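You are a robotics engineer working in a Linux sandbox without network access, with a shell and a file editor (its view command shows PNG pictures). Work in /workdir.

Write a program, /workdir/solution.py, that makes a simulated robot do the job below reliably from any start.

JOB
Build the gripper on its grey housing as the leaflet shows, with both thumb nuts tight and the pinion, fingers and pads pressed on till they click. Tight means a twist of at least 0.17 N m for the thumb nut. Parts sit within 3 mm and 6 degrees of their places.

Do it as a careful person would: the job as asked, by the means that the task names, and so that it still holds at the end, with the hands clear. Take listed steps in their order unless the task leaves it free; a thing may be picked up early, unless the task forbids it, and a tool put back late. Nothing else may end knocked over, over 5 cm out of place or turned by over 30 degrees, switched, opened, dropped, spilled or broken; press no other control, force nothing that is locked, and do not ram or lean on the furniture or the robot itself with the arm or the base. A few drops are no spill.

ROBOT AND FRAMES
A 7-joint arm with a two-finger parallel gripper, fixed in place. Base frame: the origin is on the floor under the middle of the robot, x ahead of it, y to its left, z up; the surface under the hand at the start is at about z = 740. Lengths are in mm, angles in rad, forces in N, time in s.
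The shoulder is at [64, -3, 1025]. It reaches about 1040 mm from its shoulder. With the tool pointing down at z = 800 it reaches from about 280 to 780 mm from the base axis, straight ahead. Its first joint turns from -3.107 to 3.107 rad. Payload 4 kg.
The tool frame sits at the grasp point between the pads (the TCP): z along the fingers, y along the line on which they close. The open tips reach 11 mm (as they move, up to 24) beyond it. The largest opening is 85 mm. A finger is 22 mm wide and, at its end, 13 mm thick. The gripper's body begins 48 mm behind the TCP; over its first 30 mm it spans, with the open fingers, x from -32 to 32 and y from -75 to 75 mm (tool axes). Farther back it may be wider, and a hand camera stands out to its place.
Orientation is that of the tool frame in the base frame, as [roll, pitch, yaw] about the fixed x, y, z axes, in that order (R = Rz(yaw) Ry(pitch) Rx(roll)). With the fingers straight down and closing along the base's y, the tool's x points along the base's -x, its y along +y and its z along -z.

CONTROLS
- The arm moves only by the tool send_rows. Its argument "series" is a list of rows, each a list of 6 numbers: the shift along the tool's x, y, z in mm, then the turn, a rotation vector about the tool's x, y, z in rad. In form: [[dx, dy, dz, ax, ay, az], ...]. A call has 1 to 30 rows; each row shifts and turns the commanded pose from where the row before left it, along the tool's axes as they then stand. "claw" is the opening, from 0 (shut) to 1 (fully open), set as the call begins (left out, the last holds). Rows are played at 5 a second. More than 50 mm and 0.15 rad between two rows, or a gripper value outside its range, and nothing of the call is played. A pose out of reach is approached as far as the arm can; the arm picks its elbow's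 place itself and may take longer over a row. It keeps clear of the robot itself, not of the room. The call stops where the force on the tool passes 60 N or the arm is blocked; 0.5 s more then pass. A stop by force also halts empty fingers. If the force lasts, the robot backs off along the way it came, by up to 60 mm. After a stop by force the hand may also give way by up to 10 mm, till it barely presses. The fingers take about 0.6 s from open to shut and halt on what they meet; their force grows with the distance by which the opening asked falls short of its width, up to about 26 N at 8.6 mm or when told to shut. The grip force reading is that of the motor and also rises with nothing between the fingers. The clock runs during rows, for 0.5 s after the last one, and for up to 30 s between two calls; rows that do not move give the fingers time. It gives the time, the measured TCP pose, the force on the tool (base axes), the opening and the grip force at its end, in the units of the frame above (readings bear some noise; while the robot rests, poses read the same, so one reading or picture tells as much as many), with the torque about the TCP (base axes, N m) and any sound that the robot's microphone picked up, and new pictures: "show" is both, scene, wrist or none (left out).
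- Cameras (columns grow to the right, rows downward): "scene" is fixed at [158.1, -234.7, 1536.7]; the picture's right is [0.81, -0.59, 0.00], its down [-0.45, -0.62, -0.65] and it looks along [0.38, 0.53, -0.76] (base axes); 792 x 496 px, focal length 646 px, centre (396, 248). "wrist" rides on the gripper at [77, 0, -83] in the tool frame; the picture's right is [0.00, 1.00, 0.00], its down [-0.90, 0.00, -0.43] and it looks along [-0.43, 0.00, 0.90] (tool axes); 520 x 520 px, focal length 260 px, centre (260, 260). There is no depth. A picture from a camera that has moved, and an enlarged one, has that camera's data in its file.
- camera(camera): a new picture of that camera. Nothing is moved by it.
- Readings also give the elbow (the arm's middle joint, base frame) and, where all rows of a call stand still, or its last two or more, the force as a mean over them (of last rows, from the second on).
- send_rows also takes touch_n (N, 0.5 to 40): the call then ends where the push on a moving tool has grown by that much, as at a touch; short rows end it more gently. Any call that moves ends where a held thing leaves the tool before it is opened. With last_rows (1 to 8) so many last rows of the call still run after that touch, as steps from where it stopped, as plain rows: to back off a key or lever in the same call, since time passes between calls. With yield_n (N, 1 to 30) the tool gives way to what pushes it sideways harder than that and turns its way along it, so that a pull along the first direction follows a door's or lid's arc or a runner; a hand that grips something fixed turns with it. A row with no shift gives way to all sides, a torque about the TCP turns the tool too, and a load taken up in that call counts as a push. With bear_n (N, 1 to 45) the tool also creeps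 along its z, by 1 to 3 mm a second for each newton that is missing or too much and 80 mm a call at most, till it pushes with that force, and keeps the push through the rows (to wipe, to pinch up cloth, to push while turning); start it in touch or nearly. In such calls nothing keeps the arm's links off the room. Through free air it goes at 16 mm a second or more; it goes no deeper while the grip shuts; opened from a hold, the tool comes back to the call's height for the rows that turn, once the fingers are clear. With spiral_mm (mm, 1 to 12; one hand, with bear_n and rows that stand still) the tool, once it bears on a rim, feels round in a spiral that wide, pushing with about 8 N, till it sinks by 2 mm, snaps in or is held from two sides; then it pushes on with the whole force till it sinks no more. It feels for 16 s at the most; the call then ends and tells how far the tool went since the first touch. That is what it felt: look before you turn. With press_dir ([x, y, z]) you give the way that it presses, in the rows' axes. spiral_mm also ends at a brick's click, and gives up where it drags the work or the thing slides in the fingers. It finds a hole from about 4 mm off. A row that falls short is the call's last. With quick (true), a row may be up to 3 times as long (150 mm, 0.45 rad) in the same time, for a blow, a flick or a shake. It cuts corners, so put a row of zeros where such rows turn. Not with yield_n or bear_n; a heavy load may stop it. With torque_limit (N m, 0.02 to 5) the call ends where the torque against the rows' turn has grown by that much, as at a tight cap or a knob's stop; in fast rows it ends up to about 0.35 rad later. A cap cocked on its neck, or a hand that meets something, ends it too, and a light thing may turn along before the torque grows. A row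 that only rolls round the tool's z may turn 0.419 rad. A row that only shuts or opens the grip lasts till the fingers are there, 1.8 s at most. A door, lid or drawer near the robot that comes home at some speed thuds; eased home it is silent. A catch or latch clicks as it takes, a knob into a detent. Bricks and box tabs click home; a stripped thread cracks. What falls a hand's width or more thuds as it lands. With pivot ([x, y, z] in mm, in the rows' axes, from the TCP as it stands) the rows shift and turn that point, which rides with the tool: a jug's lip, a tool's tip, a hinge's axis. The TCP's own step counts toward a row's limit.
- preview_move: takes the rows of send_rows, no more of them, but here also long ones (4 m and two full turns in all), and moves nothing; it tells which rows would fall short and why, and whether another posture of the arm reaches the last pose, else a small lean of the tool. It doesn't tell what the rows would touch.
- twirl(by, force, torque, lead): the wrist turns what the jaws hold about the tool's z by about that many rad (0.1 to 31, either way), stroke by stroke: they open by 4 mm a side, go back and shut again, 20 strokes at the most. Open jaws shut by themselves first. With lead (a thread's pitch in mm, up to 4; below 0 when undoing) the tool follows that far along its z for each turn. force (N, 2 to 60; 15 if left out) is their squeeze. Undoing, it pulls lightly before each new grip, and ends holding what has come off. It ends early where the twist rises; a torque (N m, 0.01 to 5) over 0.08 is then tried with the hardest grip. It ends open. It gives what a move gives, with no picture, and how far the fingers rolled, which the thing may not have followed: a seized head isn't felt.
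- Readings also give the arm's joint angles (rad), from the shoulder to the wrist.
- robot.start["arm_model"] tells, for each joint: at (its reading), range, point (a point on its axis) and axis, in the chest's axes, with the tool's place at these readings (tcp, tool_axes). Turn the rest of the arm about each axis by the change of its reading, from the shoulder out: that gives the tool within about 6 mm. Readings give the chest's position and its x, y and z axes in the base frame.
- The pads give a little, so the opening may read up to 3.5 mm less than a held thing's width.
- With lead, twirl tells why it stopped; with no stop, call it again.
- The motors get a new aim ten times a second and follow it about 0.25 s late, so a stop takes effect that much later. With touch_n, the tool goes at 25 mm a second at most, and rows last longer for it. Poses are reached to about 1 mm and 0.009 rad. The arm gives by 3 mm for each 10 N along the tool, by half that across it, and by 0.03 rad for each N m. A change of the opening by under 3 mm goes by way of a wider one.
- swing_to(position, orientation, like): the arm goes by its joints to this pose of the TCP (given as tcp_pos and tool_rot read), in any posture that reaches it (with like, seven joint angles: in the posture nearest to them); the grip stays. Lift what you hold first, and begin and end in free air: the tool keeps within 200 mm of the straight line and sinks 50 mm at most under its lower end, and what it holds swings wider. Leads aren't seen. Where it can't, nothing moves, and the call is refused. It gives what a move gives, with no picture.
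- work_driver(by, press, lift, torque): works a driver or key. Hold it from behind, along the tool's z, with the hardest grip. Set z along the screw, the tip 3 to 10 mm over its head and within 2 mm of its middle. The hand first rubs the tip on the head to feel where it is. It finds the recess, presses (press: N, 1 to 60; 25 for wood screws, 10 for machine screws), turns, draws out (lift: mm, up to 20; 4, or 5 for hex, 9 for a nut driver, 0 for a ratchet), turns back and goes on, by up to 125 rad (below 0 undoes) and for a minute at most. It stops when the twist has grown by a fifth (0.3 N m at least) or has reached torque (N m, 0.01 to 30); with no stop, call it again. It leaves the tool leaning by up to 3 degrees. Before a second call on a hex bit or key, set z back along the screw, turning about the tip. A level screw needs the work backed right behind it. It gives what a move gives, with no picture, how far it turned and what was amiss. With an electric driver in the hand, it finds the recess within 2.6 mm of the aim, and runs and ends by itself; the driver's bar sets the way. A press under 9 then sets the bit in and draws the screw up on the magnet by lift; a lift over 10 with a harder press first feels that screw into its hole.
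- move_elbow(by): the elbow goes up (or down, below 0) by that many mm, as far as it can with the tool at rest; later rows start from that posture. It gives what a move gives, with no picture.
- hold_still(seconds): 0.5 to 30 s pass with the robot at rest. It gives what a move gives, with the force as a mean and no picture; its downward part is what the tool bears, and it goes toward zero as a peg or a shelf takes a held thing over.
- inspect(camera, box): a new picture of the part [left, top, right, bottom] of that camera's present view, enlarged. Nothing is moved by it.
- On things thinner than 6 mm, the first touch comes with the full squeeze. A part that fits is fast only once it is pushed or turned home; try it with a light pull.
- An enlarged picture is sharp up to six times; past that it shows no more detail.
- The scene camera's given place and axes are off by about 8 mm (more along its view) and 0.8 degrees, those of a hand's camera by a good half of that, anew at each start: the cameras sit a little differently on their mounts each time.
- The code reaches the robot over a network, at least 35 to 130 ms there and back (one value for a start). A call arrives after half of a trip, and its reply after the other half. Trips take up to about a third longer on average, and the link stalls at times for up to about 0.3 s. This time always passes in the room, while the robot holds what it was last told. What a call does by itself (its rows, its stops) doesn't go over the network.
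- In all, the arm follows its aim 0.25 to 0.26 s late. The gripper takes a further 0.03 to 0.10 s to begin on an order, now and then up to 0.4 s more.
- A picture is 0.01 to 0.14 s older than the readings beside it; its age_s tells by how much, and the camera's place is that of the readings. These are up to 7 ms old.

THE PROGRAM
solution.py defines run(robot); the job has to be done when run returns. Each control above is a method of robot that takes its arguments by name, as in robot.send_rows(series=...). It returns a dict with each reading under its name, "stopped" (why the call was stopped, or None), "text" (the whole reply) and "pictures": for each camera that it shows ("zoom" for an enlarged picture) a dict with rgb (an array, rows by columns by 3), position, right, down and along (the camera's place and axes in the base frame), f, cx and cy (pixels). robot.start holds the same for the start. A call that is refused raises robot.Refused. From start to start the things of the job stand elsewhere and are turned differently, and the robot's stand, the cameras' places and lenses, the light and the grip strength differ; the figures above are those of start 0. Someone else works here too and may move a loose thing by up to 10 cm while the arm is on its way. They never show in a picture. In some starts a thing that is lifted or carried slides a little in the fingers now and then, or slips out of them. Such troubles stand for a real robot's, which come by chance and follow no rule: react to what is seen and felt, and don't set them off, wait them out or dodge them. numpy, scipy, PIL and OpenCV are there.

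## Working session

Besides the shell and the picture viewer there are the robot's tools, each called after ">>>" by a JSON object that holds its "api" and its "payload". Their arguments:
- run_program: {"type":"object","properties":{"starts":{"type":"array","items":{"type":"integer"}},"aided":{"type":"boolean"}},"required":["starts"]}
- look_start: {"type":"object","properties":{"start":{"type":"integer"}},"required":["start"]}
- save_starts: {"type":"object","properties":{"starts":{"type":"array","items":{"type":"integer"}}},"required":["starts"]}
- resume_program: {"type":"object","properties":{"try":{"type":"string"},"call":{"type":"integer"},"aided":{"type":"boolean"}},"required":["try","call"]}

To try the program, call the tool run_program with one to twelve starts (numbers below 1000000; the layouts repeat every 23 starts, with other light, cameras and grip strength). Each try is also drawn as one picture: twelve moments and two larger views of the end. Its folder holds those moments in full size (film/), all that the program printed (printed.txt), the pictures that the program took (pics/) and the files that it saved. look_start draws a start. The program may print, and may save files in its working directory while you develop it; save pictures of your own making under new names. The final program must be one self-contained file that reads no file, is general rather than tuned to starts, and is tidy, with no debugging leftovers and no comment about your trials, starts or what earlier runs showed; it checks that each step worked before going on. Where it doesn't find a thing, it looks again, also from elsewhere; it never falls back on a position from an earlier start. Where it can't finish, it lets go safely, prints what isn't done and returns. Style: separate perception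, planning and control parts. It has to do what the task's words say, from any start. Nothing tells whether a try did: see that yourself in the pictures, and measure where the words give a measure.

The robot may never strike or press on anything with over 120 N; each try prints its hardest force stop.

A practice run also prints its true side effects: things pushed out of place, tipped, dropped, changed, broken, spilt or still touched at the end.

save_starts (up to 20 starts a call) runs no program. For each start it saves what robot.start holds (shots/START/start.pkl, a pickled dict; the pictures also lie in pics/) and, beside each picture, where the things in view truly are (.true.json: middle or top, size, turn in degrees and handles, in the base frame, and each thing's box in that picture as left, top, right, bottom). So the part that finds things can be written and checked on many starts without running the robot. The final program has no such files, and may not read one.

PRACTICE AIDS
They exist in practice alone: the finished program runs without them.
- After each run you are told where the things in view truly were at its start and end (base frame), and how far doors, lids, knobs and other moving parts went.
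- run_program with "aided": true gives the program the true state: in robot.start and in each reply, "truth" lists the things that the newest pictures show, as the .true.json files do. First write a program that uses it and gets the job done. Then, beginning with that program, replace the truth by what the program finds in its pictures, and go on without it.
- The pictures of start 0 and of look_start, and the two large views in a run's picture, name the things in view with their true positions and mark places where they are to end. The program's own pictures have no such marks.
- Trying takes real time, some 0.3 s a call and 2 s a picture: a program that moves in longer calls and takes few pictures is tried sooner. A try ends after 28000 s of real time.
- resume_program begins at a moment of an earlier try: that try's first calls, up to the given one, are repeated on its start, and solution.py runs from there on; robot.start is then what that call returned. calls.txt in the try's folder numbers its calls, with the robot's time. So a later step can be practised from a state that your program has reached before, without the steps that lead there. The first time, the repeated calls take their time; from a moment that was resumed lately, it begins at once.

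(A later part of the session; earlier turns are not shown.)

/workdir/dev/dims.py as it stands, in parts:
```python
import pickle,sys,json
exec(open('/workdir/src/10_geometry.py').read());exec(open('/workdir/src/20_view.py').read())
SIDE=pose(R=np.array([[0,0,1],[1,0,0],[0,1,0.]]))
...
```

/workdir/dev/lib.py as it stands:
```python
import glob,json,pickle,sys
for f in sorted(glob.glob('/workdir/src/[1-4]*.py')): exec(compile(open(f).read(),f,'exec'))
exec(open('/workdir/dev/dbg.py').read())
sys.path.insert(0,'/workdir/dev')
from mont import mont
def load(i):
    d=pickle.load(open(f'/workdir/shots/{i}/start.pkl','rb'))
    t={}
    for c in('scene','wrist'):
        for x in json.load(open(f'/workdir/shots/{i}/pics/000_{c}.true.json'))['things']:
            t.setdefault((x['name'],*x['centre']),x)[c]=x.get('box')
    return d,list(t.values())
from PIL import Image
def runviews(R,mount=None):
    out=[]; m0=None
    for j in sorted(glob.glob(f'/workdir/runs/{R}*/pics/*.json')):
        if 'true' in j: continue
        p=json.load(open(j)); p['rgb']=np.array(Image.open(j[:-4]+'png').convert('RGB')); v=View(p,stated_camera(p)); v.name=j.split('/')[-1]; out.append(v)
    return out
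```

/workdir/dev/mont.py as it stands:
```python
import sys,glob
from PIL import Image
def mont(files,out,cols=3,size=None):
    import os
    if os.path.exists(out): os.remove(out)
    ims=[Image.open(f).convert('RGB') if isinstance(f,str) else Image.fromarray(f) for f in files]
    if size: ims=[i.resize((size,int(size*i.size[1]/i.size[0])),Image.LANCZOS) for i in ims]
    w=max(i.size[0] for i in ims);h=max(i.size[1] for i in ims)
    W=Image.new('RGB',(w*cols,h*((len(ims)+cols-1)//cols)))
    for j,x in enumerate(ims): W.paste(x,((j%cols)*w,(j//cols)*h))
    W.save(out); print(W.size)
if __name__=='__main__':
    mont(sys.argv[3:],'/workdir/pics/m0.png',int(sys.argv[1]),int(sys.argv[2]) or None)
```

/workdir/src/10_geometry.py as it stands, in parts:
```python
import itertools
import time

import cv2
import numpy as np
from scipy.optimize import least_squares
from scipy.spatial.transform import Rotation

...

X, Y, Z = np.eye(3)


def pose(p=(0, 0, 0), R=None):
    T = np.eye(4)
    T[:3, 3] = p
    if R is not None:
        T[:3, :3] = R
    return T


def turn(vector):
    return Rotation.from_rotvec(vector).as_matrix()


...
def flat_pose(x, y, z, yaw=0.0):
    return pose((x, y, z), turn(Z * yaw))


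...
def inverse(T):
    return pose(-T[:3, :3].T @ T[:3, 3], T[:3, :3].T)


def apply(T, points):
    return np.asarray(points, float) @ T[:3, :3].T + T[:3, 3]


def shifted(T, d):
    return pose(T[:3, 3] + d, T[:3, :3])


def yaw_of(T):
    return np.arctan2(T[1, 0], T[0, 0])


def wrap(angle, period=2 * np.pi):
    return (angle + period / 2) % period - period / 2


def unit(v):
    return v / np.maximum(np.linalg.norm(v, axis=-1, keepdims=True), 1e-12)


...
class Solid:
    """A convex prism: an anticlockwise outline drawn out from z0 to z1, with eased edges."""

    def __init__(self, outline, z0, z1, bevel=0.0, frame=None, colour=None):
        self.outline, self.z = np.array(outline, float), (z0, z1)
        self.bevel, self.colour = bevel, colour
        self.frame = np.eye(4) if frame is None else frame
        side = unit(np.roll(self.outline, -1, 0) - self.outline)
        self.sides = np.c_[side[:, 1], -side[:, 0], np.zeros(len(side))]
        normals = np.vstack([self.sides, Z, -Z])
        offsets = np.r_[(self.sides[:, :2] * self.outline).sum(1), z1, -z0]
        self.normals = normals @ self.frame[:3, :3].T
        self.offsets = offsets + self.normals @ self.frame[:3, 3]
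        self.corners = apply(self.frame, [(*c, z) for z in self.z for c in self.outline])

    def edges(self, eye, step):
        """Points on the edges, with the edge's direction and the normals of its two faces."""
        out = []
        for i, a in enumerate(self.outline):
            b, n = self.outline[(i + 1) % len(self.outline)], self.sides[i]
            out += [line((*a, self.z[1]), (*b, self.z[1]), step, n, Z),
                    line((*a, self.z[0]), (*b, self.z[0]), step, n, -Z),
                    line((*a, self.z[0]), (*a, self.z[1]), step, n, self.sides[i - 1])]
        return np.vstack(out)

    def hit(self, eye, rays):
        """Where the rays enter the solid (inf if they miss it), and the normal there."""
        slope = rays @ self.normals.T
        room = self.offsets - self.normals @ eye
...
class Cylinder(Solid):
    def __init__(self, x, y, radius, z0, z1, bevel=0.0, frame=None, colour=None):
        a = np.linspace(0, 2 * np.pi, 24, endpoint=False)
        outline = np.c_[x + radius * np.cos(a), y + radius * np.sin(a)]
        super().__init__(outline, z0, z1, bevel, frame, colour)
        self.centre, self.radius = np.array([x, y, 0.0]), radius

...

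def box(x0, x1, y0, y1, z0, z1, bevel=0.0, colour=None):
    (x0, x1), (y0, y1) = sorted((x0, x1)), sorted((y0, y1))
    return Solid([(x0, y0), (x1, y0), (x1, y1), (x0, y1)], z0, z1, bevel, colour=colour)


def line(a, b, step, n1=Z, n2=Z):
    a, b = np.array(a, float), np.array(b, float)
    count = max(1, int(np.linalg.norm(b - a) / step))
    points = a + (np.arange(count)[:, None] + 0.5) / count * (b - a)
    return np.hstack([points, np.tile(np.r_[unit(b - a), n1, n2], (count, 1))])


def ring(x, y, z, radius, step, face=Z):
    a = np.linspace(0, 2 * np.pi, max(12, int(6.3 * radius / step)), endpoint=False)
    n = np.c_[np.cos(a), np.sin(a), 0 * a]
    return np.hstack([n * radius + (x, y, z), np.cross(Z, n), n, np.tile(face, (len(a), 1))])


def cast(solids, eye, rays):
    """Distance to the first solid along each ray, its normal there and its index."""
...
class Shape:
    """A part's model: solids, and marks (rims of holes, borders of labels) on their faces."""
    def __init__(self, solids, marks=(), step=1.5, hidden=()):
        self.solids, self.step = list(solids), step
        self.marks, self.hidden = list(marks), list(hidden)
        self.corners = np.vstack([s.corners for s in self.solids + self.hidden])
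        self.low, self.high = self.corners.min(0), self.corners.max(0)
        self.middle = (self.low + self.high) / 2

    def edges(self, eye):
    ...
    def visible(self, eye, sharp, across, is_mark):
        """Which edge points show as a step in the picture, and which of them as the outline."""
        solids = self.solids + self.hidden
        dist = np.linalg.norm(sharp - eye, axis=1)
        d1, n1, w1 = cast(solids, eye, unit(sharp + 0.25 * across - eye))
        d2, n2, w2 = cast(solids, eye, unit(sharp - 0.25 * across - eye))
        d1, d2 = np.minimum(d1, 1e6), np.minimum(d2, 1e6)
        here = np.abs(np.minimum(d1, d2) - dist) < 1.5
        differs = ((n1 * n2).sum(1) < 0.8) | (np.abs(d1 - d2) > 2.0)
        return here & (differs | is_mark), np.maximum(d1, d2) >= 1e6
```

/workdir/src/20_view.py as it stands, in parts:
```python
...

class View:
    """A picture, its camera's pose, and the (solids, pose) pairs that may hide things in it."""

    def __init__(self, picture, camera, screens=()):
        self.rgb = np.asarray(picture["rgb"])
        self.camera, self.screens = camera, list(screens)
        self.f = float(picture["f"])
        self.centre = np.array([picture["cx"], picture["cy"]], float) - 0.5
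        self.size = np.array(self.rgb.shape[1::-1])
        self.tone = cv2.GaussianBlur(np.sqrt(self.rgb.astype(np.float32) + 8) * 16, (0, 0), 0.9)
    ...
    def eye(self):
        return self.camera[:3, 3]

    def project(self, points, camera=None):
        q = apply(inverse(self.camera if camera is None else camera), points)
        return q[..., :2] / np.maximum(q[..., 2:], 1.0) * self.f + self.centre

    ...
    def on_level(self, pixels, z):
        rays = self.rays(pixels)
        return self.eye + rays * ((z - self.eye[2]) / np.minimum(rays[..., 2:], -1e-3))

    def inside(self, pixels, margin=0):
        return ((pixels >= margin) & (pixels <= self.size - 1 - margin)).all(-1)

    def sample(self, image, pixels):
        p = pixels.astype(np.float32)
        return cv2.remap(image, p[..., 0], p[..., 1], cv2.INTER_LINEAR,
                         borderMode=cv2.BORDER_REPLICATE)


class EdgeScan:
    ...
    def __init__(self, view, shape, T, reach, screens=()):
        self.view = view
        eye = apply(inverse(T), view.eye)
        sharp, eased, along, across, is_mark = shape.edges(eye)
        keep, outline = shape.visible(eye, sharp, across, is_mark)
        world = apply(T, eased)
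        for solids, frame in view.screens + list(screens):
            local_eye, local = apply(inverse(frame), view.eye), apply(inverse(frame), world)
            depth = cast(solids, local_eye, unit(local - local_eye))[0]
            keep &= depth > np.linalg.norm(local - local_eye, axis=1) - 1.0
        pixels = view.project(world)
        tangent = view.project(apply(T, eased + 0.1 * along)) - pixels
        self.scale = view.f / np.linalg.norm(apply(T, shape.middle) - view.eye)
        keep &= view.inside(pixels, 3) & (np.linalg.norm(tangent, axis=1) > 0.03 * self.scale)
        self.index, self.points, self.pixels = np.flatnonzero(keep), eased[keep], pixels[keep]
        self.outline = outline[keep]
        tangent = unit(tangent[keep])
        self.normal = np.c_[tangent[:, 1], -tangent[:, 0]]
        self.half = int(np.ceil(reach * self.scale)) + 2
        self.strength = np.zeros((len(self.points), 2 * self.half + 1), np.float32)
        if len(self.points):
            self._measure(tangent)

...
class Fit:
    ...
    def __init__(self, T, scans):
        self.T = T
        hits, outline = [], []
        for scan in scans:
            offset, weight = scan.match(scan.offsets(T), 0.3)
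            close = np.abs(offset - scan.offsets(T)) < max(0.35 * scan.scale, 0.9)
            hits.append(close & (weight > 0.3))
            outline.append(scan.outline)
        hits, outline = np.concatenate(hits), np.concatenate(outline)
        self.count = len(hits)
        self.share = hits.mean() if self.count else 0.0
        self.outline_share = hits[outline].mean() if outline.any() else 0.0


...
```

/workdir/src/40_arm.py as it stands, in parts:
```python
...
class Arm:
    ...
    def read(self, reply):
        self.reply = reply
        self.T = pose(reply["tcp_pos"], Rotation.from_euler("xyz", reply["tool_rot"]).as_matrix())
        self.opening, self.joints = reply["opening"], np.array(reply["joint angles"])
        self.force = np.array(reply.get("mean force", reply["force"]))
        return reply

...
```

View /workdir/pics/m0.png

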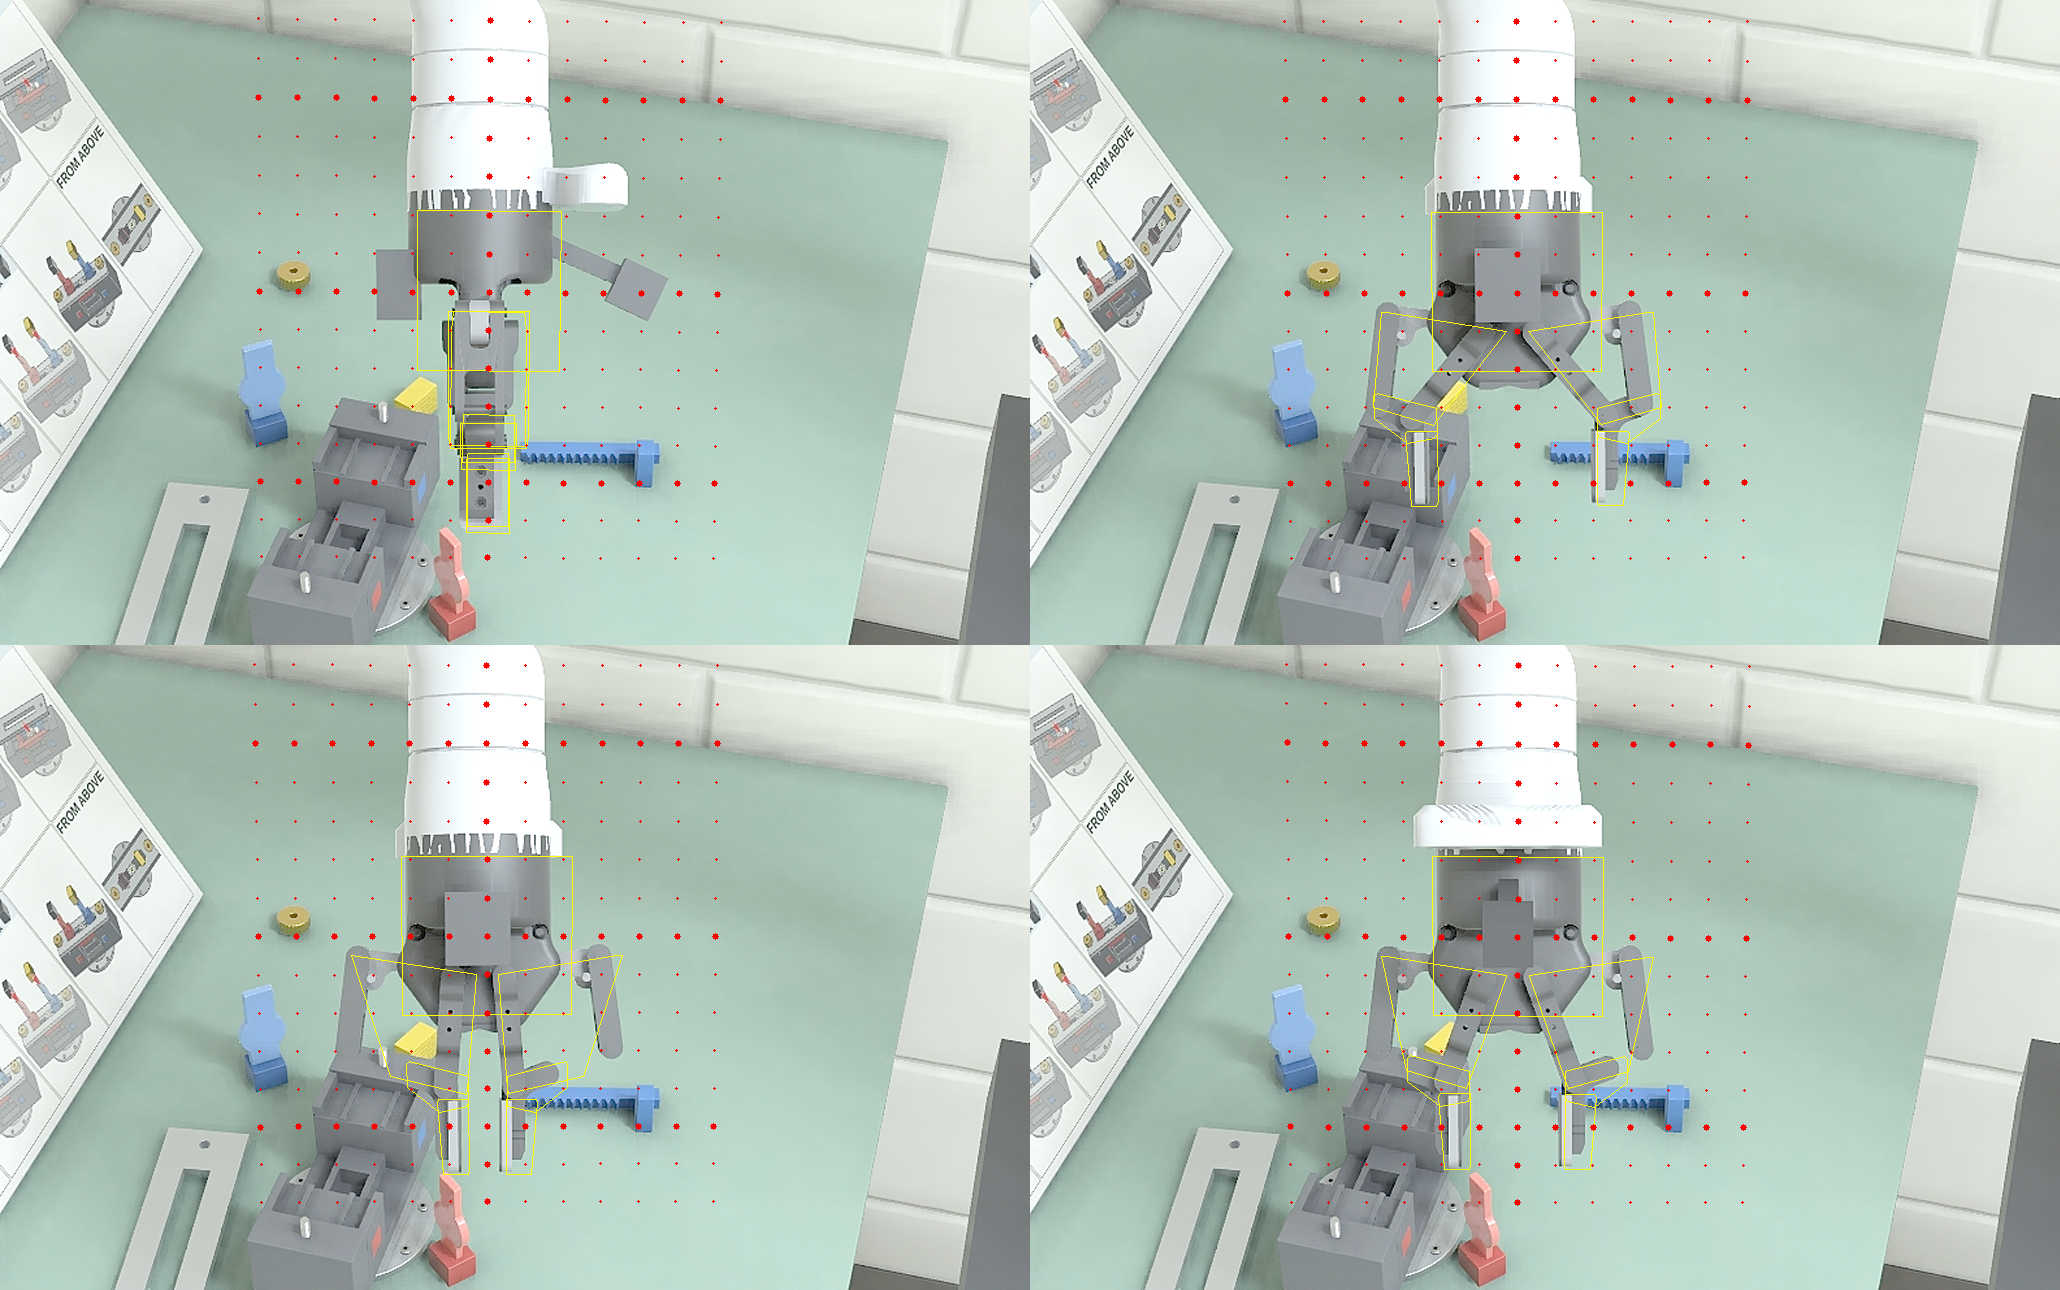

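```bash
cd /workdir
python3 - <<'EOF'
s=open('src/10_geometry.py').read()
s=s.replace("""import itertools
import time

import cv2
import numpy as np
from scipy.optimize import least_squares
""","""\"\"\"Builds the rack-and-pinion gripper on its housing, in the order of the leaflet.

Geometry and the kit's models come first, then perception, planning and control.
\"\"\"

import functools
import itertools
import re
from collections import namedtuple

import cv2
import numpy as np
from scipy.ndimage import distance_transform_edt
from scipy.optimize import least_squares
from scipy.spatial import ConvexHull
""")
s=s.replace('''X, Y, Z = np.eye(3)
''','''X, Y, Z = np.eye(3)
LEVEL = X + Y
DOWN = np.diag([-1.0, 1.0, -1.0])
''')
s=s.replace('''def yaw_of(T):''','''def turned(T, vector, point):
    """The pose T after a rotation about a point."""
    R = turn(vector)
    return pose(point - R @ point, R) @ T


def yaw_of(T):''')
s=s.replace('''def wrap(angle''','''def tilt_of(T):
    return np.arccos(np.clip(T[2, 2], -1, 1))


def wrap(angle''')
s=s.replace('''        self.corners = apply(self.frame, [(*c, z) for z in self.z for c in self.outline])
''','''        self.corners = apply(self.frame, [(*c, z) for z in self.z for c in self.outline])
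        self.volume = cv2.contourArea(self.outline.astype(np.float32)) * (z1 - z0)

    def surface(self, spacing):
        """Points all over the surface."""
        def spread(a, b):
            return np.linspace(a, b, int(np.linalg.norm(b - a) / spacing) + 2)

        ends = zip(self.outline, np.roll(self.outline, -1, 0))
        rim = np.vstack([spread(a, b)[:-1] for a, b in ends])
        grid = np.array(list(itertools.product(*map(spread, rim.min(0), rim.max(0)))))
        cap = grid[((grid[:, None] - self.outline) * self.sides[:, :2]).sum(2).max(1) < -0.1]
        return apply(self.frame, [(*p, z) for z in spread(*self.z) for p in rim]
                     + [(*p, z) for z in self.z for p in cap])
''')
s=s.replace("bevel=0.0, frame=None, colour=None):\n        self.outline","bevel=0.0, frame=None):\n        self.outline")
s=s.replace("self.bevel, self.colour = bevel, colour","self.bevel = bevel")
s=s.replace("z1, bevel=0.0, frame=None, colour=None)","z1, bevel=0.0, frame=None)").replace("bevel, frame, colour)","bevel, frame)")
s=s.replace("z1, bevel=0.0, colour=None)","z1, bevel=0.0)").replace("bevel, colour=colour)","bevel)")
s=s.replace('''        self.corners = np.vstack([s.corners for s in self.solids + self.hidden])
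        self.low, self.high = self.corners.min(0), self.corners.max(0)
        self.middle = (self.low + self.high) / 2
''','''        self.bulk = self.solids + self.hidden
        self.corners = np.vstack([s.corners for s in self.bulk])
        self.low, self.high = self.corners.min(0), self.corners.max(0)
        self.middle = (self.low + self.high) / 2
        self.radius = np.linalg.norm(self.corners - self.middle, axis=1).max()
        self.mass_centre = np.average([s.corners.mean(0) for s in self.bulk], axis=0,
                                      weights=[s.volume for s in self.bulk])

    def gap(self, T, points, limit):
        """The least distance, up to `limit`, from the points to the shape at pose T."""
        local = apply(inverse(T), points)
        local = local[(np.abs(local - self.middle) < self.high - self.middle + limit).all(1)]
        if not len(local):
            return limit
        return min(limit, *((local @ s.normals.T - s.offsets).max(1).min() for s in self.bulk))

    def set_down(self, R):
        """The pose, turned by R, in which the shape touches z = 0, its middle over the origin."""
        return pose(-(R @ self.middle) * LEVEL - Z * (self.corners @ R[2]).min(), R)

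    def stable_sides(self):
        """The directions that can point down while the shape lies still."""
        planes = np.unique(ConvexHull(self.corners).equations.round(6), axis=0)
        heights = -(planes[:, :3] @ self.mass_centre + planes[:, 3])
        feet = self.mass_centre + heights[:, None] * planes[:, :3]
        return planes[(feet @ planes[:, :3].T + planes[:, 3]).max(1) < 1e-3, :3]
''')
s=s.replace("        solids = self.solids + self.hidden\n        dist","        dist").replace("cast(solids, eye, unit(sharp","cast(self.bulk, eye, unit(sharp")
open('src/10_geometry.py','w').write(s)

s=open('src/20_view.py').read()
s=s.replace("(solids, pose) pairs","(shape, pose) pairs")
s=s.replace("""        for solids, frame in view.screens + list(screens):
            local_eye, local = apply(inverse(frame), view.eye), apply(inverse(frame), world)
            depth = cast(solids, local_eye, unit(local - local_eye))[0]
            keep &= depth > np.linalg.norm(local - local_eye, axis=1) - 1.0
""","""        keep &= in_sight(view.eye, world, view.screens + list(screens))
""")
s=s.replace('''class View:''','''def in_sight(eye, points, screens):
    """Which of the points none of the (shape, pose) pairs hides from the eye."""
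    rays, distance = unit(points - eye), np.linalg.norm(points - eye, axis=1)
    seen = np.ones(len(points), bool)
    for shape, T in screens:
        passing = np.linalg.norm(np.cross(apply(T, shape.middle) - eye, rays), axis=1)
        if (passing < shape.radius).any():
            seen &= cast(shape.bulk, apply(inverse(T), eye), rays @ T[:3, :3])[0] > distance - 1
    return seen


class View:''')
s=s.replace("""        self.count = len(hits)
""","""        self.count, self.hits = len(hits), hits.sum()
""")
open('src/20_view.py','w').write(s)
EOF
cat > src/15_kit.py <<'EOF'


# ----------------------------------------------------------------------------
# The kit. The housing's frame lies on the bench under the servo's shaft, with x towards the
# blue mark and both marks on the -y face. Each part's frame lies in its underside.
# ----------------------------------------------------------------------------

BENCH_Z = 740.0
CHANNEL_Z, DECK_Z, STUD_X, POST_X = 63.8, 74.3, 80.0, 38.0
TOOTH_ANGLE, PITCH_RADIUS, THREAD_PITCH = np.pi / 7, 14.0, 1.0


def frame_marks(centre, u, v, step):
    corners = [np.array(centre) + a * u + b * v for a, b in ((1, 1), (1, -1), (-1, -1), (-1, 1))]
    return [line(corners[i - 1], corners[i], step) for i in range(4)]


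def housing_shape():
    solids = [box(-94.1, 94.1, -35, 35, 16.4, 25.2, 0.8),
              box(10.6, 31.2, -10.5, 10.5, 25.2, 39.7), box(-33, -30.9, -10.5, 10.5, 25.2, 39.7)]
    marks = []
    for k in (1, -1):
        solids += [box(k * 66.1, k * 94.1, -35, 35, 25.2, DECK_Z, 0.8),
                   box(k * 31.2, k * 66.1, -35, 35, 25.2, CHANNEL_Z, 0.8),
                   box(-31.2, 31.2, k * 10.5, k * 15.1, 25.2, 39.7),
                   Cylinder(k * STUD_X, 0, 2.95, DECK_Z, 89.1, 0.9)]
        for j in (1, -1):
            solids += [box(k * 31.2, k * 66.1, j * 29.05, j * 35, CHANNEL_Z, 72.2, 0.5),
                       box(k * 31.2, k * 66.1, j * 12.2, j * 15.9, CHANNEL_Z, 66.1, 0.3)]
        marks += frame_marks((k * 50.15, -35.1, 45.6), 8.1 * X, 8.1 * Z, 2.0)
    return Shape(solids, marks, 2.0, hidden=[Cylinder(0, 0, 56, 0, 5.2)])


def servo_shape():
    return Shape([box(-19.88, 19.88, -9.88, 9.88, 0, 35.9, 0.8),
                  Cylinder(10, 0, 6.95, 35.9, 40.9, 0.3),
                  Cylinder(10, 0, 2.95, 40.9, 48.9, 1.3)], step=1.0)


def pinion_shape():
    tooth = [(11.3, -1.35), (14, -1.35), (16, -0.45), (16, 0.45), (14, 1.35), (11.3, 1.35)]
    solids = [Cylinder(0, 0, 8.05, 7.1, 18.1, 0.4), Cylinder(0, 0, 11.6, 0, 7.1)]
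    solids += [Solid(tooth, 0, 7.1, 0, flat_pose(0, 0, 0, i * TOOTH_ANGLE)) for i in range(14)]
    return Shape(solids, [ring(0, 0, z, 3.3, 1.0) for z in (0, 18.1)], 1.0)


def rack_shape():
    solids = [box(-6, 6, -7.5, 7.5, 0, 34, 0.8), box(-12.1, 88, -28.4, -16.4, 0, 9.8, 0.4),
              box(-6, 6, -16.4, -7.5, 3, 9.8, 0.3)]
    for x in 19.1 + 2 * np.pi * np.arange(11):
        tooth = [(x - 2.15, -16.4), (x + 2.15, -16.4), (x + 0.5, -11.8), (x - 0.5, -11.8)]
        solids.append(Solid(tooth, 2, 9.8))
    return Shape(solids, step=1.2)


def cover_shape():
    solids = [box(-94, 94, k * 9.55, k * 29, 0, 7.9, 0.15) for k in (1, -1)]
    solids += [box(k * 56.2, k * 94, -9.55, 9.55, 0, 7.9, 0.15) for k in (1, -1)]
    return Shape(solids, [ring(k * STUD_X, 0, 7.9, 3.8, 1.5) for k in (1, -1)], 2.0)


def nut_shape():
    return Shape([Cylinder(0, 0, 12.35, 0, 14, 0.5)],
                 [ring(0, 0, z, 3.25, 1.0) for z in (0, 14)], 1.0)


def finger_shape(half_width):
    sideways = pose(R=np.array([Y, Z, X]).T)
    return Shape([box(-11, 11, -12.5, 12.5, 0, 18.6, 0.8),
                  box(-3, 3, -half_width, half_width, 18.6, 86, 0.8),
                  Cylinder(0, 45.8, 17, -2.95, 2.95, 0.2, sideways)], step=1.2)


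def pad_shape(half_width):
    socket = frame_marks((0, 0, 0), 3.4 * X, (half_width + 0.4) * Y, 1.0)
    return Shape([box(-8.15, 8.15, -half_width - 4.55, half_width + 4.55, 0, 23.9, 0.8)],
                 socket, 1.0)


# Where jaws can hold a part: the point between them, the line on which they close, the width
# there, how far the fingertips go beyond the point, and a cost that ranks the grips.
Grip = namedtuple("Grip", "centre axis width depth cost")


def round_grips(z, width, depth, cost, count):
    return [Grip(z * Z, turn(Z * np.pi * i / count) @ X, width, depth, cost) for i in range(count)]


class Part:
    """A part, its place in the assembly, and what is known of it at present.

    seat: its pose in the housing's frame. entry: how far above the seat it meets its mate.
    turns: how many turns about z look alike. base: the part whose true place decides the seat.
    """

    def __init__(self, name, colour, shape, grips, seat, entry, turns=1, base=None,
                 fastening=None, reversible=False):
        self.name, self.colour, self.shape, self.grips = name, colour, shape, grips
        self.seat, self.entry, self.turns, self.base = seat, entry, turns, base
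        self.fastening, self.period = fastening, 2 * np.pi / turns
        self.points = np.vstack([s.surface(6.0) for s in shape.solids])
        self.rests = self._resting_poses(reversible)
        self.T, self.fitted, self.last_place = None, False, None

    def _resting_poses(self, reversible):
        """The distinct ways in which it can lie on the bench, the upright one first."""
        downs = [-Z]
        for down in sorted(self.shape.stable_sides(), key=lambda d: d[2]):
            alike = [turn(Z * self.period * i) @ down for i in range(self.turns)]
            alike += [-d for d in alike] * reversible
            if (np.array(alike) @ np.array(downs).T).max() < 0.98:
                downs.append(down)
        turns = [Rotation.align_vectors([-Z], [down])[0].as_matrix() for down in downs]
        return [self.shape.set_down(R) for R in turns]

    @property
    def place(self):
        return apply(self.T, self.shape.middle)


def kit():
    """The parts in the order of the leaflet."""
    servo = Part("servo", "black", servo_shape(),
                 [Grip(22 * Z, Y, 19.8, 4, 0), Grip(18 * Z, X, 39.8, 6, 1)],
                 pose((-10, 0, 26)), 14)
    pinion = Part("pinion", "white", pinion_shape(),
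                  round_grips(12.6, 16.1, 4, 0, 14) + round_grips(4.5, 32, 5, 3, 7),
                  pose((0, 0, 66.9)), 8, 14, servo, "click")
    racks, nuts, fingers, pads = [], [], [], []
    for k, colour, half_width, pad_name, pad_colour in ((1, "blue", 11, "sensor", "yellow"),
                                                        (-1, "red", 9, "rubber", "black")):
        post = flat_pose(k * POST_X, 0, CHANNEL_Z, np.pi * (k > 0))
        racks.append(Part(f"{colour} rack", colour, rack_shape(),
                          [Grip(22 * Z, X, 12, 8, 0), Grip(22 * Z, Y, 15, 8, 0.6)],
                          post, 9, 1, pinion))
        nuts.append(Part(f"thumb nut at the {colour} end", "yellow", nut_shape(),
                         round_grips(7, 24.6, 4.5, 0, 12), pose((k * STUD_X, 0, 82.2)), 7, 24,
                         fastening="screw", reversible=True))
        fingers.append(Part(f"{colour} finger", colour, finger_shape(half_width),
                            [Grip(70 * Z, X, 6, 10, 0), Grip(75 * Z, Y, 2 * half_width, 10, 1.5),
                             Grip(10 * Z, X, 22, 5, 2), Grip(10 * Z, Y, 25, 5, 2)],
                            post @ pose(20.2 * Z), 14, 2, racks[-1], "click"))
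        pads.append(Part(f"{pad_name} pad", pad_colour, pad_shape(half_width),
                         [Grip(12 * Z, X, 16.3, 7, 0), Grip(12 * Z, Y, 2 * half_width + 9, 7, 0.6)],
                         post @ pose(88.2 * Z), 18, 2, fingers[-1], "click"))
    across = [Grip(np.array([x, y, 4]), Y, width, 2.5, cost + abs(x) / 12)
              for x in (0, -15, 15, -30, 30, -42, 42)
              for y, width, cost in ((0, 58, 0), (-19.3, 19.5, 3), (19.3, 19.5, 3))]
    cover = Part("cover", "white", cover_shape(), across, pose(DECK_Z * Z), 24, 2, reversible=True)
    return [servo, pinion, *racks, cover, *nuts, *fingers, *pads]


# ----------------------------------------------------------------------------
# The hand, in the tool frame
# ----------------------------------------------------------------------------

FULL_OPENING = 85.0


def tip_reach(opening):
    """How far the fingertips stand beyond the TCP: they swing on links 57.5 mm long."""
    return np.sqrt(57.5 ** 2 - (opening / 2 - 5.6) ** 2) - 33.0


@functools.lru_cache(None)
def hand_model(opening):
    """The shape of the hand at a whole number of mm of opening, and points all over it."""
    h, tip = opening / 2, tip_reach(opening)
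    fingers, links = [], []
    for k in (1, -1):
        along_x = pose(R=np.array([k * Y, Z, k * X]).T)
        pad = [(h, tip), (h, tip - 38), (h + 14, tip - 38), (h + 13, tip)]
        knuckle = [(h + 0.5, tip - 36), (h + 0.5, tip - 50), (h + 31, tip - 58),
                   (h + 31, tip - 46), (h + 14, tip - 35)]
        inner = [(h + 1, tip - 42), (5, -78), (19, -86), (h + 14, tip - 50)]
        outer = [(63, -35), (55, -96), (68, -96), (75, -35)]
        palm = [(0, -48), (0, -105), (38, -105), (47, -80), (20, -48)]
        fingers.append(Solid(pad, -11, 11, frame=along_x))
        links += [Solid(outline, -half, half, frame=along_x)
                  for outline, half in ((knuckle, 14), (inner, 20), (outer, 14), (palm, 22))]
    body = [box(-32, 32, -30, 30, -105, -68), Cylinder(0, 0, 41, -250, -100),
            box(64, 100, -14, 14, -120, -82), box(-56, -30, -17, 17, -122, -84),
            box(30, 80, -48, 48, -170, -140)]
    points = [s.surface(spacing) for solids, spacing in ((fingers, 5), (links, 10), (body, 22))
              for s in solids]
    return Shape(fingers + links + body), np.vstack(points)
EOF
cat > src/30_find.py <<'EOF'


# ----------------------------------------------------------------------------
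# Perception: finding things in wide pictures by their colour and silhouette
# ----------------------------------------------------------------------------

def ramp(value, low, high):
    return np.clip((value - low) / (high - low), 0, 1)


def paint(view, shape, T, mask, origin=(0, 0)):
    """Fill a shape's silhouette into a mask whose first pixel is `origin` of the view."""
    for solid in shape.bulk:
        corners = apply(T, solid.corners)
        if (apply(inverse(view.camera), corners)[:, 2] > 1).all():
            pixels = np.clip(view.project(corners) - origin, -3000, 3000)
            hull = cv2.convexHull(np.rint(pixels * 8).astype(np.int32))
            cv2.fillConvexPoly(mask, hull, 255, cv2.LINE_AA, 3)
    return mask


class ColourMaps:
    """How well each pixel of a wide view matches each colour, judged against the bench's own."""

    def __init__(self, view, screens=()):
        self.view = view
        log = np.log(cv2.GaussianBlur(view.rgb.astype(np.float32), (0, 0), 0.7) + 6)
        tint = np.dstack([log[..., 0] - log[..., 1], log[..., 2] - log[..., 1], log.mean(2)])
        hidden = np.zeros(view.rgb.shape[:2], np.uint8)
        for shape, T in view.screens + list(screens):
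            paint(view, shape, T, hidden)
        self.open = (cv2.dilate(hidden, np.ones((5, 5), np.uint8)) == 0).astype(np.float32)
        green = (tint[..., 0] + tint[..., 1] < -0.2) & (tint[..., :2].max(2) < 0.1) \
            & (tint[..., 1] > -0.6) & (view.rgb[..., 1] > 60)
        bench = np.median(tint[green] if green.any() else tint.reshape(-1, 3), axis=0)
        red, blue, light = np.moveaxis(tint - bench.astype(np.float32), 2, 0)
        plain = ramp(red + 0.5 * blue, 0.09, 0.17) * ramp(red, 0.55, 0.42) \
            * ramp(blue, -0.16, -0.06) * ramp(blue - red, 0.3, 0.15)
        self.maps = {
            "bench": ramp(np.hypot(red + 0.5 * np.maximum(blue, 0), 0.7 * blue), 0.17, 0.09)
            * ramp(light, -1.0, -0.7),
            "red": ramp(red, 0.38, 0.58) * ramp(blue + 0.3 * red, -0.15, 0.0),
            "blue": ramp(blue - red, 0.2, 0.38) * ramp(blue, 0.12, 0.22),
            "yellow": ramp(blue, -0.15, -0.32) * ramp(red, 0.05, 0.15),
            "black": plain * ramp(light, -0.35, -0.6),
            "grey": plain * ramp(light, 0.1, -0.15),
            "white": plain * ramp(light, -0.8, -0.55)}

    def shows(self, points):
        """Which of the points lie in the picture and are not covered by a known thing."""
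        pixels = self.view.project(points)
        return self.view.inside(pixels, 2) & (self.view.sample(self.open, pixels[None])[0] > 0.5)

    def seeds(self, colour, size, height, wanted, count):
        """The bench places under the most distinct patches of a colour and about that size."""
        view = self.view
        blur = 0.3 * size * view.f / (view.eye[2] - BENCH_Z) * abs(view.camera[2, 2])
        patch = self.maps[colour] * self.open
        peak = cv2.GaussianBlur(patch, (0, 0), blur) - cv2.GaussianBlur(patch, (0, 0), 2.5 * blur)
        window = np.ones((2 * int(blur) + 3,) * 2, np.uint8)
        rows, columns = np.nonzero((peak == cv2.dilate(peak, window)) & (peak > 0.05))
        order = np.argsort(-peak[rows, columns])
        places = view.on_level(np.c_[columns, rows][order], BENCH_Z + height)
        return [p for p in places if wanted(p)][:count]

    def match(self, shape, colour, T, reach):
        """The best score of the shape's silhouette within `reach` mm of T, and the pose there."""
        view, middle = self.view, apply(T, shape.middle)
        distance = apply(inverse(view.camera), middle)[2]
        if distance < 1.5 * shape.radius:
            return 0.0, T
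        scale = view.f / distance
        rim, slack = int(np.clip(4 * scale, 2, 6)), int(reach * scale) + 1
        pixels = view.project(apply(T, shape.corners))
        origin = np.floor(pixels.min(0)).astype(int) - rim - 2
        size = np.ceil(pixels.max(0)).astype(int) + rim + 3 - origin
        body = paint(view, shape, T, np.zeros(size[::-1], np.uint8), origin)
        body = ramp(body.astype(np.float32), 100, 255)
        halo = cv2.dilate(body, np.ones((2 * rim + 1,) * 2, np.uint8)) \
            - cv2.dilate(body, np.ones((3, 3), np.uint8))
        shift = np.c_[np.eye(2), slack - origin]
        seen, own, bench = (cv2.warpAffine(m, shift, tuple(map(int, size + 2 * slack)))
                            for m in (self.open, self.maps[colour], self.maps["bench"]))

        def mean(values, over):
            total, area = (cv2.matchTemplate(m, over, cv2.TM_CCORR) for m in (values * seen, seen))
            return total / np.maximum(area, 0.6 * over.sum())

        score = mean(own, body) - mean(0.9 * own + 0.4 * (1 - bench), halo)
        row, column = np.unravel_index(score.argmax(), score.shape)
        place = view.on_level(view.project(middle) + (column - slack, row - slack), middle[2])
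        return float(score[row, column]), shifted(T, place - middle)

    def spot(self, shape, colour, rest, period, wanted, count=8):
        """Likely (score, pose) pairs of a thing that lies on the bench in a resting pose."""
        yaws = np.linspace(0, period, int(period * min(shape.radius, 50) / 6) + 1, endpoint=False)
        size, height = np.median(shape.high - shape.low), apply(rest, shape.middle)[2]
        found = []
        for seed in self.seeds(colour, size, height, wanted, count):
            tries = [self.match(shape, colour, flat_pose(*seed[:2], BENCH_Z, yaw) @ rest,
                                shape.radius) for yaw in yaws]
            best = max(tries, key=lambda t: t[0])[1]
            step, middle = Z * period / len(yaws), apply(best, shape.middle)
            tries = [self.match(shape, colour, turned(best, k * step, middle), 5)
                     for k in (0, -0.5, -0.25, 0.25, 0.5)]
            found.append(max(tries, key=lambda t: t[0]))
        return sorted(found, key=lambda t: -t[0])


class Terrain:
    """Where bare bench was seen. Any large patch of something else counts as a steep hill."""

    CELL, HALF, SLOPES, TOP = 5.0, 180, (8.0, 2.4), 290.0

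    def __init__(self, H):
        self.H = H
        ticks = np.arange(-self.HALF, self.HALF + 1) * self.CELL
        self.local = np.stack(np.meshgrid(ticks, ticks, [0.0], indexing="ij"), -1)[:, :, 0]
        self.bare = np.zeros(self.local.shape[:2], np.uint8)
        self.heights = np.zeros(self.bare.shape)

    def add(self, maps, doubt):
        """Take in a wide view whose places may be off by `doubt` mm."""
        pixels = maps.view.project(apply(self.H, self.local))
        bare = maps.view.inside(pixels) \
            & (maps.view.sample(maps.maps["bench"] * maps.open, pixels) > 0.5)
        side = 2 * int(np.ceil(doubt / self.CELL)) + 1
        self.bare |= cv2.erode(bare.astype(np.uint8), np.ones((side, side), np.uint8))
        round_housing = (np.abs(self.local[..., :2]) < (140, 110)).all(-1)
        ground = cv2.morphologyEx(self.bare | round_housing, cv2.MORPH_CLOSE,
                                  np.ones((21, 21), np.uint8))
        rise = distance_transform_edt(ground == 0, sampling=self.CELL * np.array(self.SLOPES))
        self.heights = np.minimum(rise, self.TOP)

    def _cells(self, points):
        index = np.rint(apply(inverse(self.H), points)[..., :2] / self.CELL).astype(int)
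        return tuple(np.clip(index + self.HALF, 0, 2 * self.HALF).T)

    def height(self, points):
        return self.heights[self._cells(points)]

    def is_bare(self, points):
        return self.bare[self._cells(points)] > 0
EOF
cd dev; python3 -c "
from lib import *
import time
t=time.time()
for p in kit(): print(p.name,len(p.points),[(round(np.degrees(tilt_of(r))),np.round(-r[2,:3],2).tolist()) for r in p.rests],p.shape.mass_centre.round(1))
print(time.time()-t,len(hand_model(30)[1]))
"; python3 -c "import scipy,numpy,cv2,sys;print(scipy.__version__,numpy.__version__,cv2.__version__,sys.version)"
```

```text
servo 318 [(0, [-0.0, -0.0, -1.0]), (90, [-1.0, -0.0, -0.0]), (90, [-0.0, -1.0, -0.0]), (90, [0.0, 1.0, -0.0]), (90, [1.0, -0.0, -0.0]), (154, [-0.43, -0.0, 0.9])] [ 0.3 -0.  18.7]
pinion 422 [(0, [-0.0, -0.0, -1.0]), (90, [-1.0, -0.0, -0.0]), (90, [-0.97, -0.22, -0.0]), (125, [-0.0, -0.82, 0.57]), (180, [0.0, -0.0, 1.0])] [-0.  -0.   6.7]
blue rack 442 [(0, [-0.0, -0.0, -1.0]), (90, [-0.97, 0.25, -0.0]), (90, [-0.0, -1.0, -0.0]), (90, [0.24, 0.97, -0.0]), (104, [-0.97, -0.0, 0.24]), (131, [-0.0, -0.76, 0.65])] [ 25.4 -14.6   8.8]
red rack 442 [(0, [-0.0, -0.0, -1.0]), (90, [-0.97, 0.25, -0.0]), (90, [-0.0, -1.0, -0.0]), (90, [0.24, 0.97, -0.0]), (104, [-0.97, -0.0, 0.24]), (131, [-0.0, -0.76, 0.65])] [ 25.4 -14.6   8.8]
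cover 1008 [(0, [-0.0, -0.0, -1.0]), (90, [-1.0, -0.0, -0.0]), (90, [-0.0, -1.0, -0.0])] [ 0. -0.  4.]
thumb nut at the blue end 128 [(0, [-0.0, -0.0, -1.0]), (90, [-0.99, -0.13, -0.0])] [-0.  0.  7.]
thumb nut at the red end 128 [(0, [-0.0, -0.0, -1.0]), (90, [-0.99, -0.13, -0.0])] [-0.  0.  7.]
blue finger 374 [(0, [-0.0, -0.0, -1.0]), (84, [-0.0, -1.0, -0.1]), (97, [-0.99, -0.0, 0.12]), (180, [0.0, -0.0, 1.0])] [ 0.  -0.  32.9]
red finger 374 [(0, [-0.0, -0.0, -1.0]), (84, [-0.0, -1.0, -0.1]), (97, [-0.99, -0.0, 0.12]), (180, [0.0, -0.0, 1.0])] [ 0.  -0.  31.5]
sensor pad 110 [(0, [-0.0, -0.0, -1.0]), (90, [-1.0, -0.0, -0.0]), (90, [-0.0, -1.0, -0.0]), (180, [0.0, -0.0, 1.0])] [ 0.  0. 12.]
rubber pad 96 [(0, [-0.0, -0.0, -1.0]), (90, [-1.0, -0.0, -0.0]), (90, [-0.0, -1.0, -0.0]), (180, [0.0, -0.0, 1.0])] [ 0.  0. 12.]
0.041806936264038086 1582
1.16.1 2.3.5 4.12.0 3.13.15 (main, Aug  5 2026, 12:25:43) [GCC 15.3.0]
```

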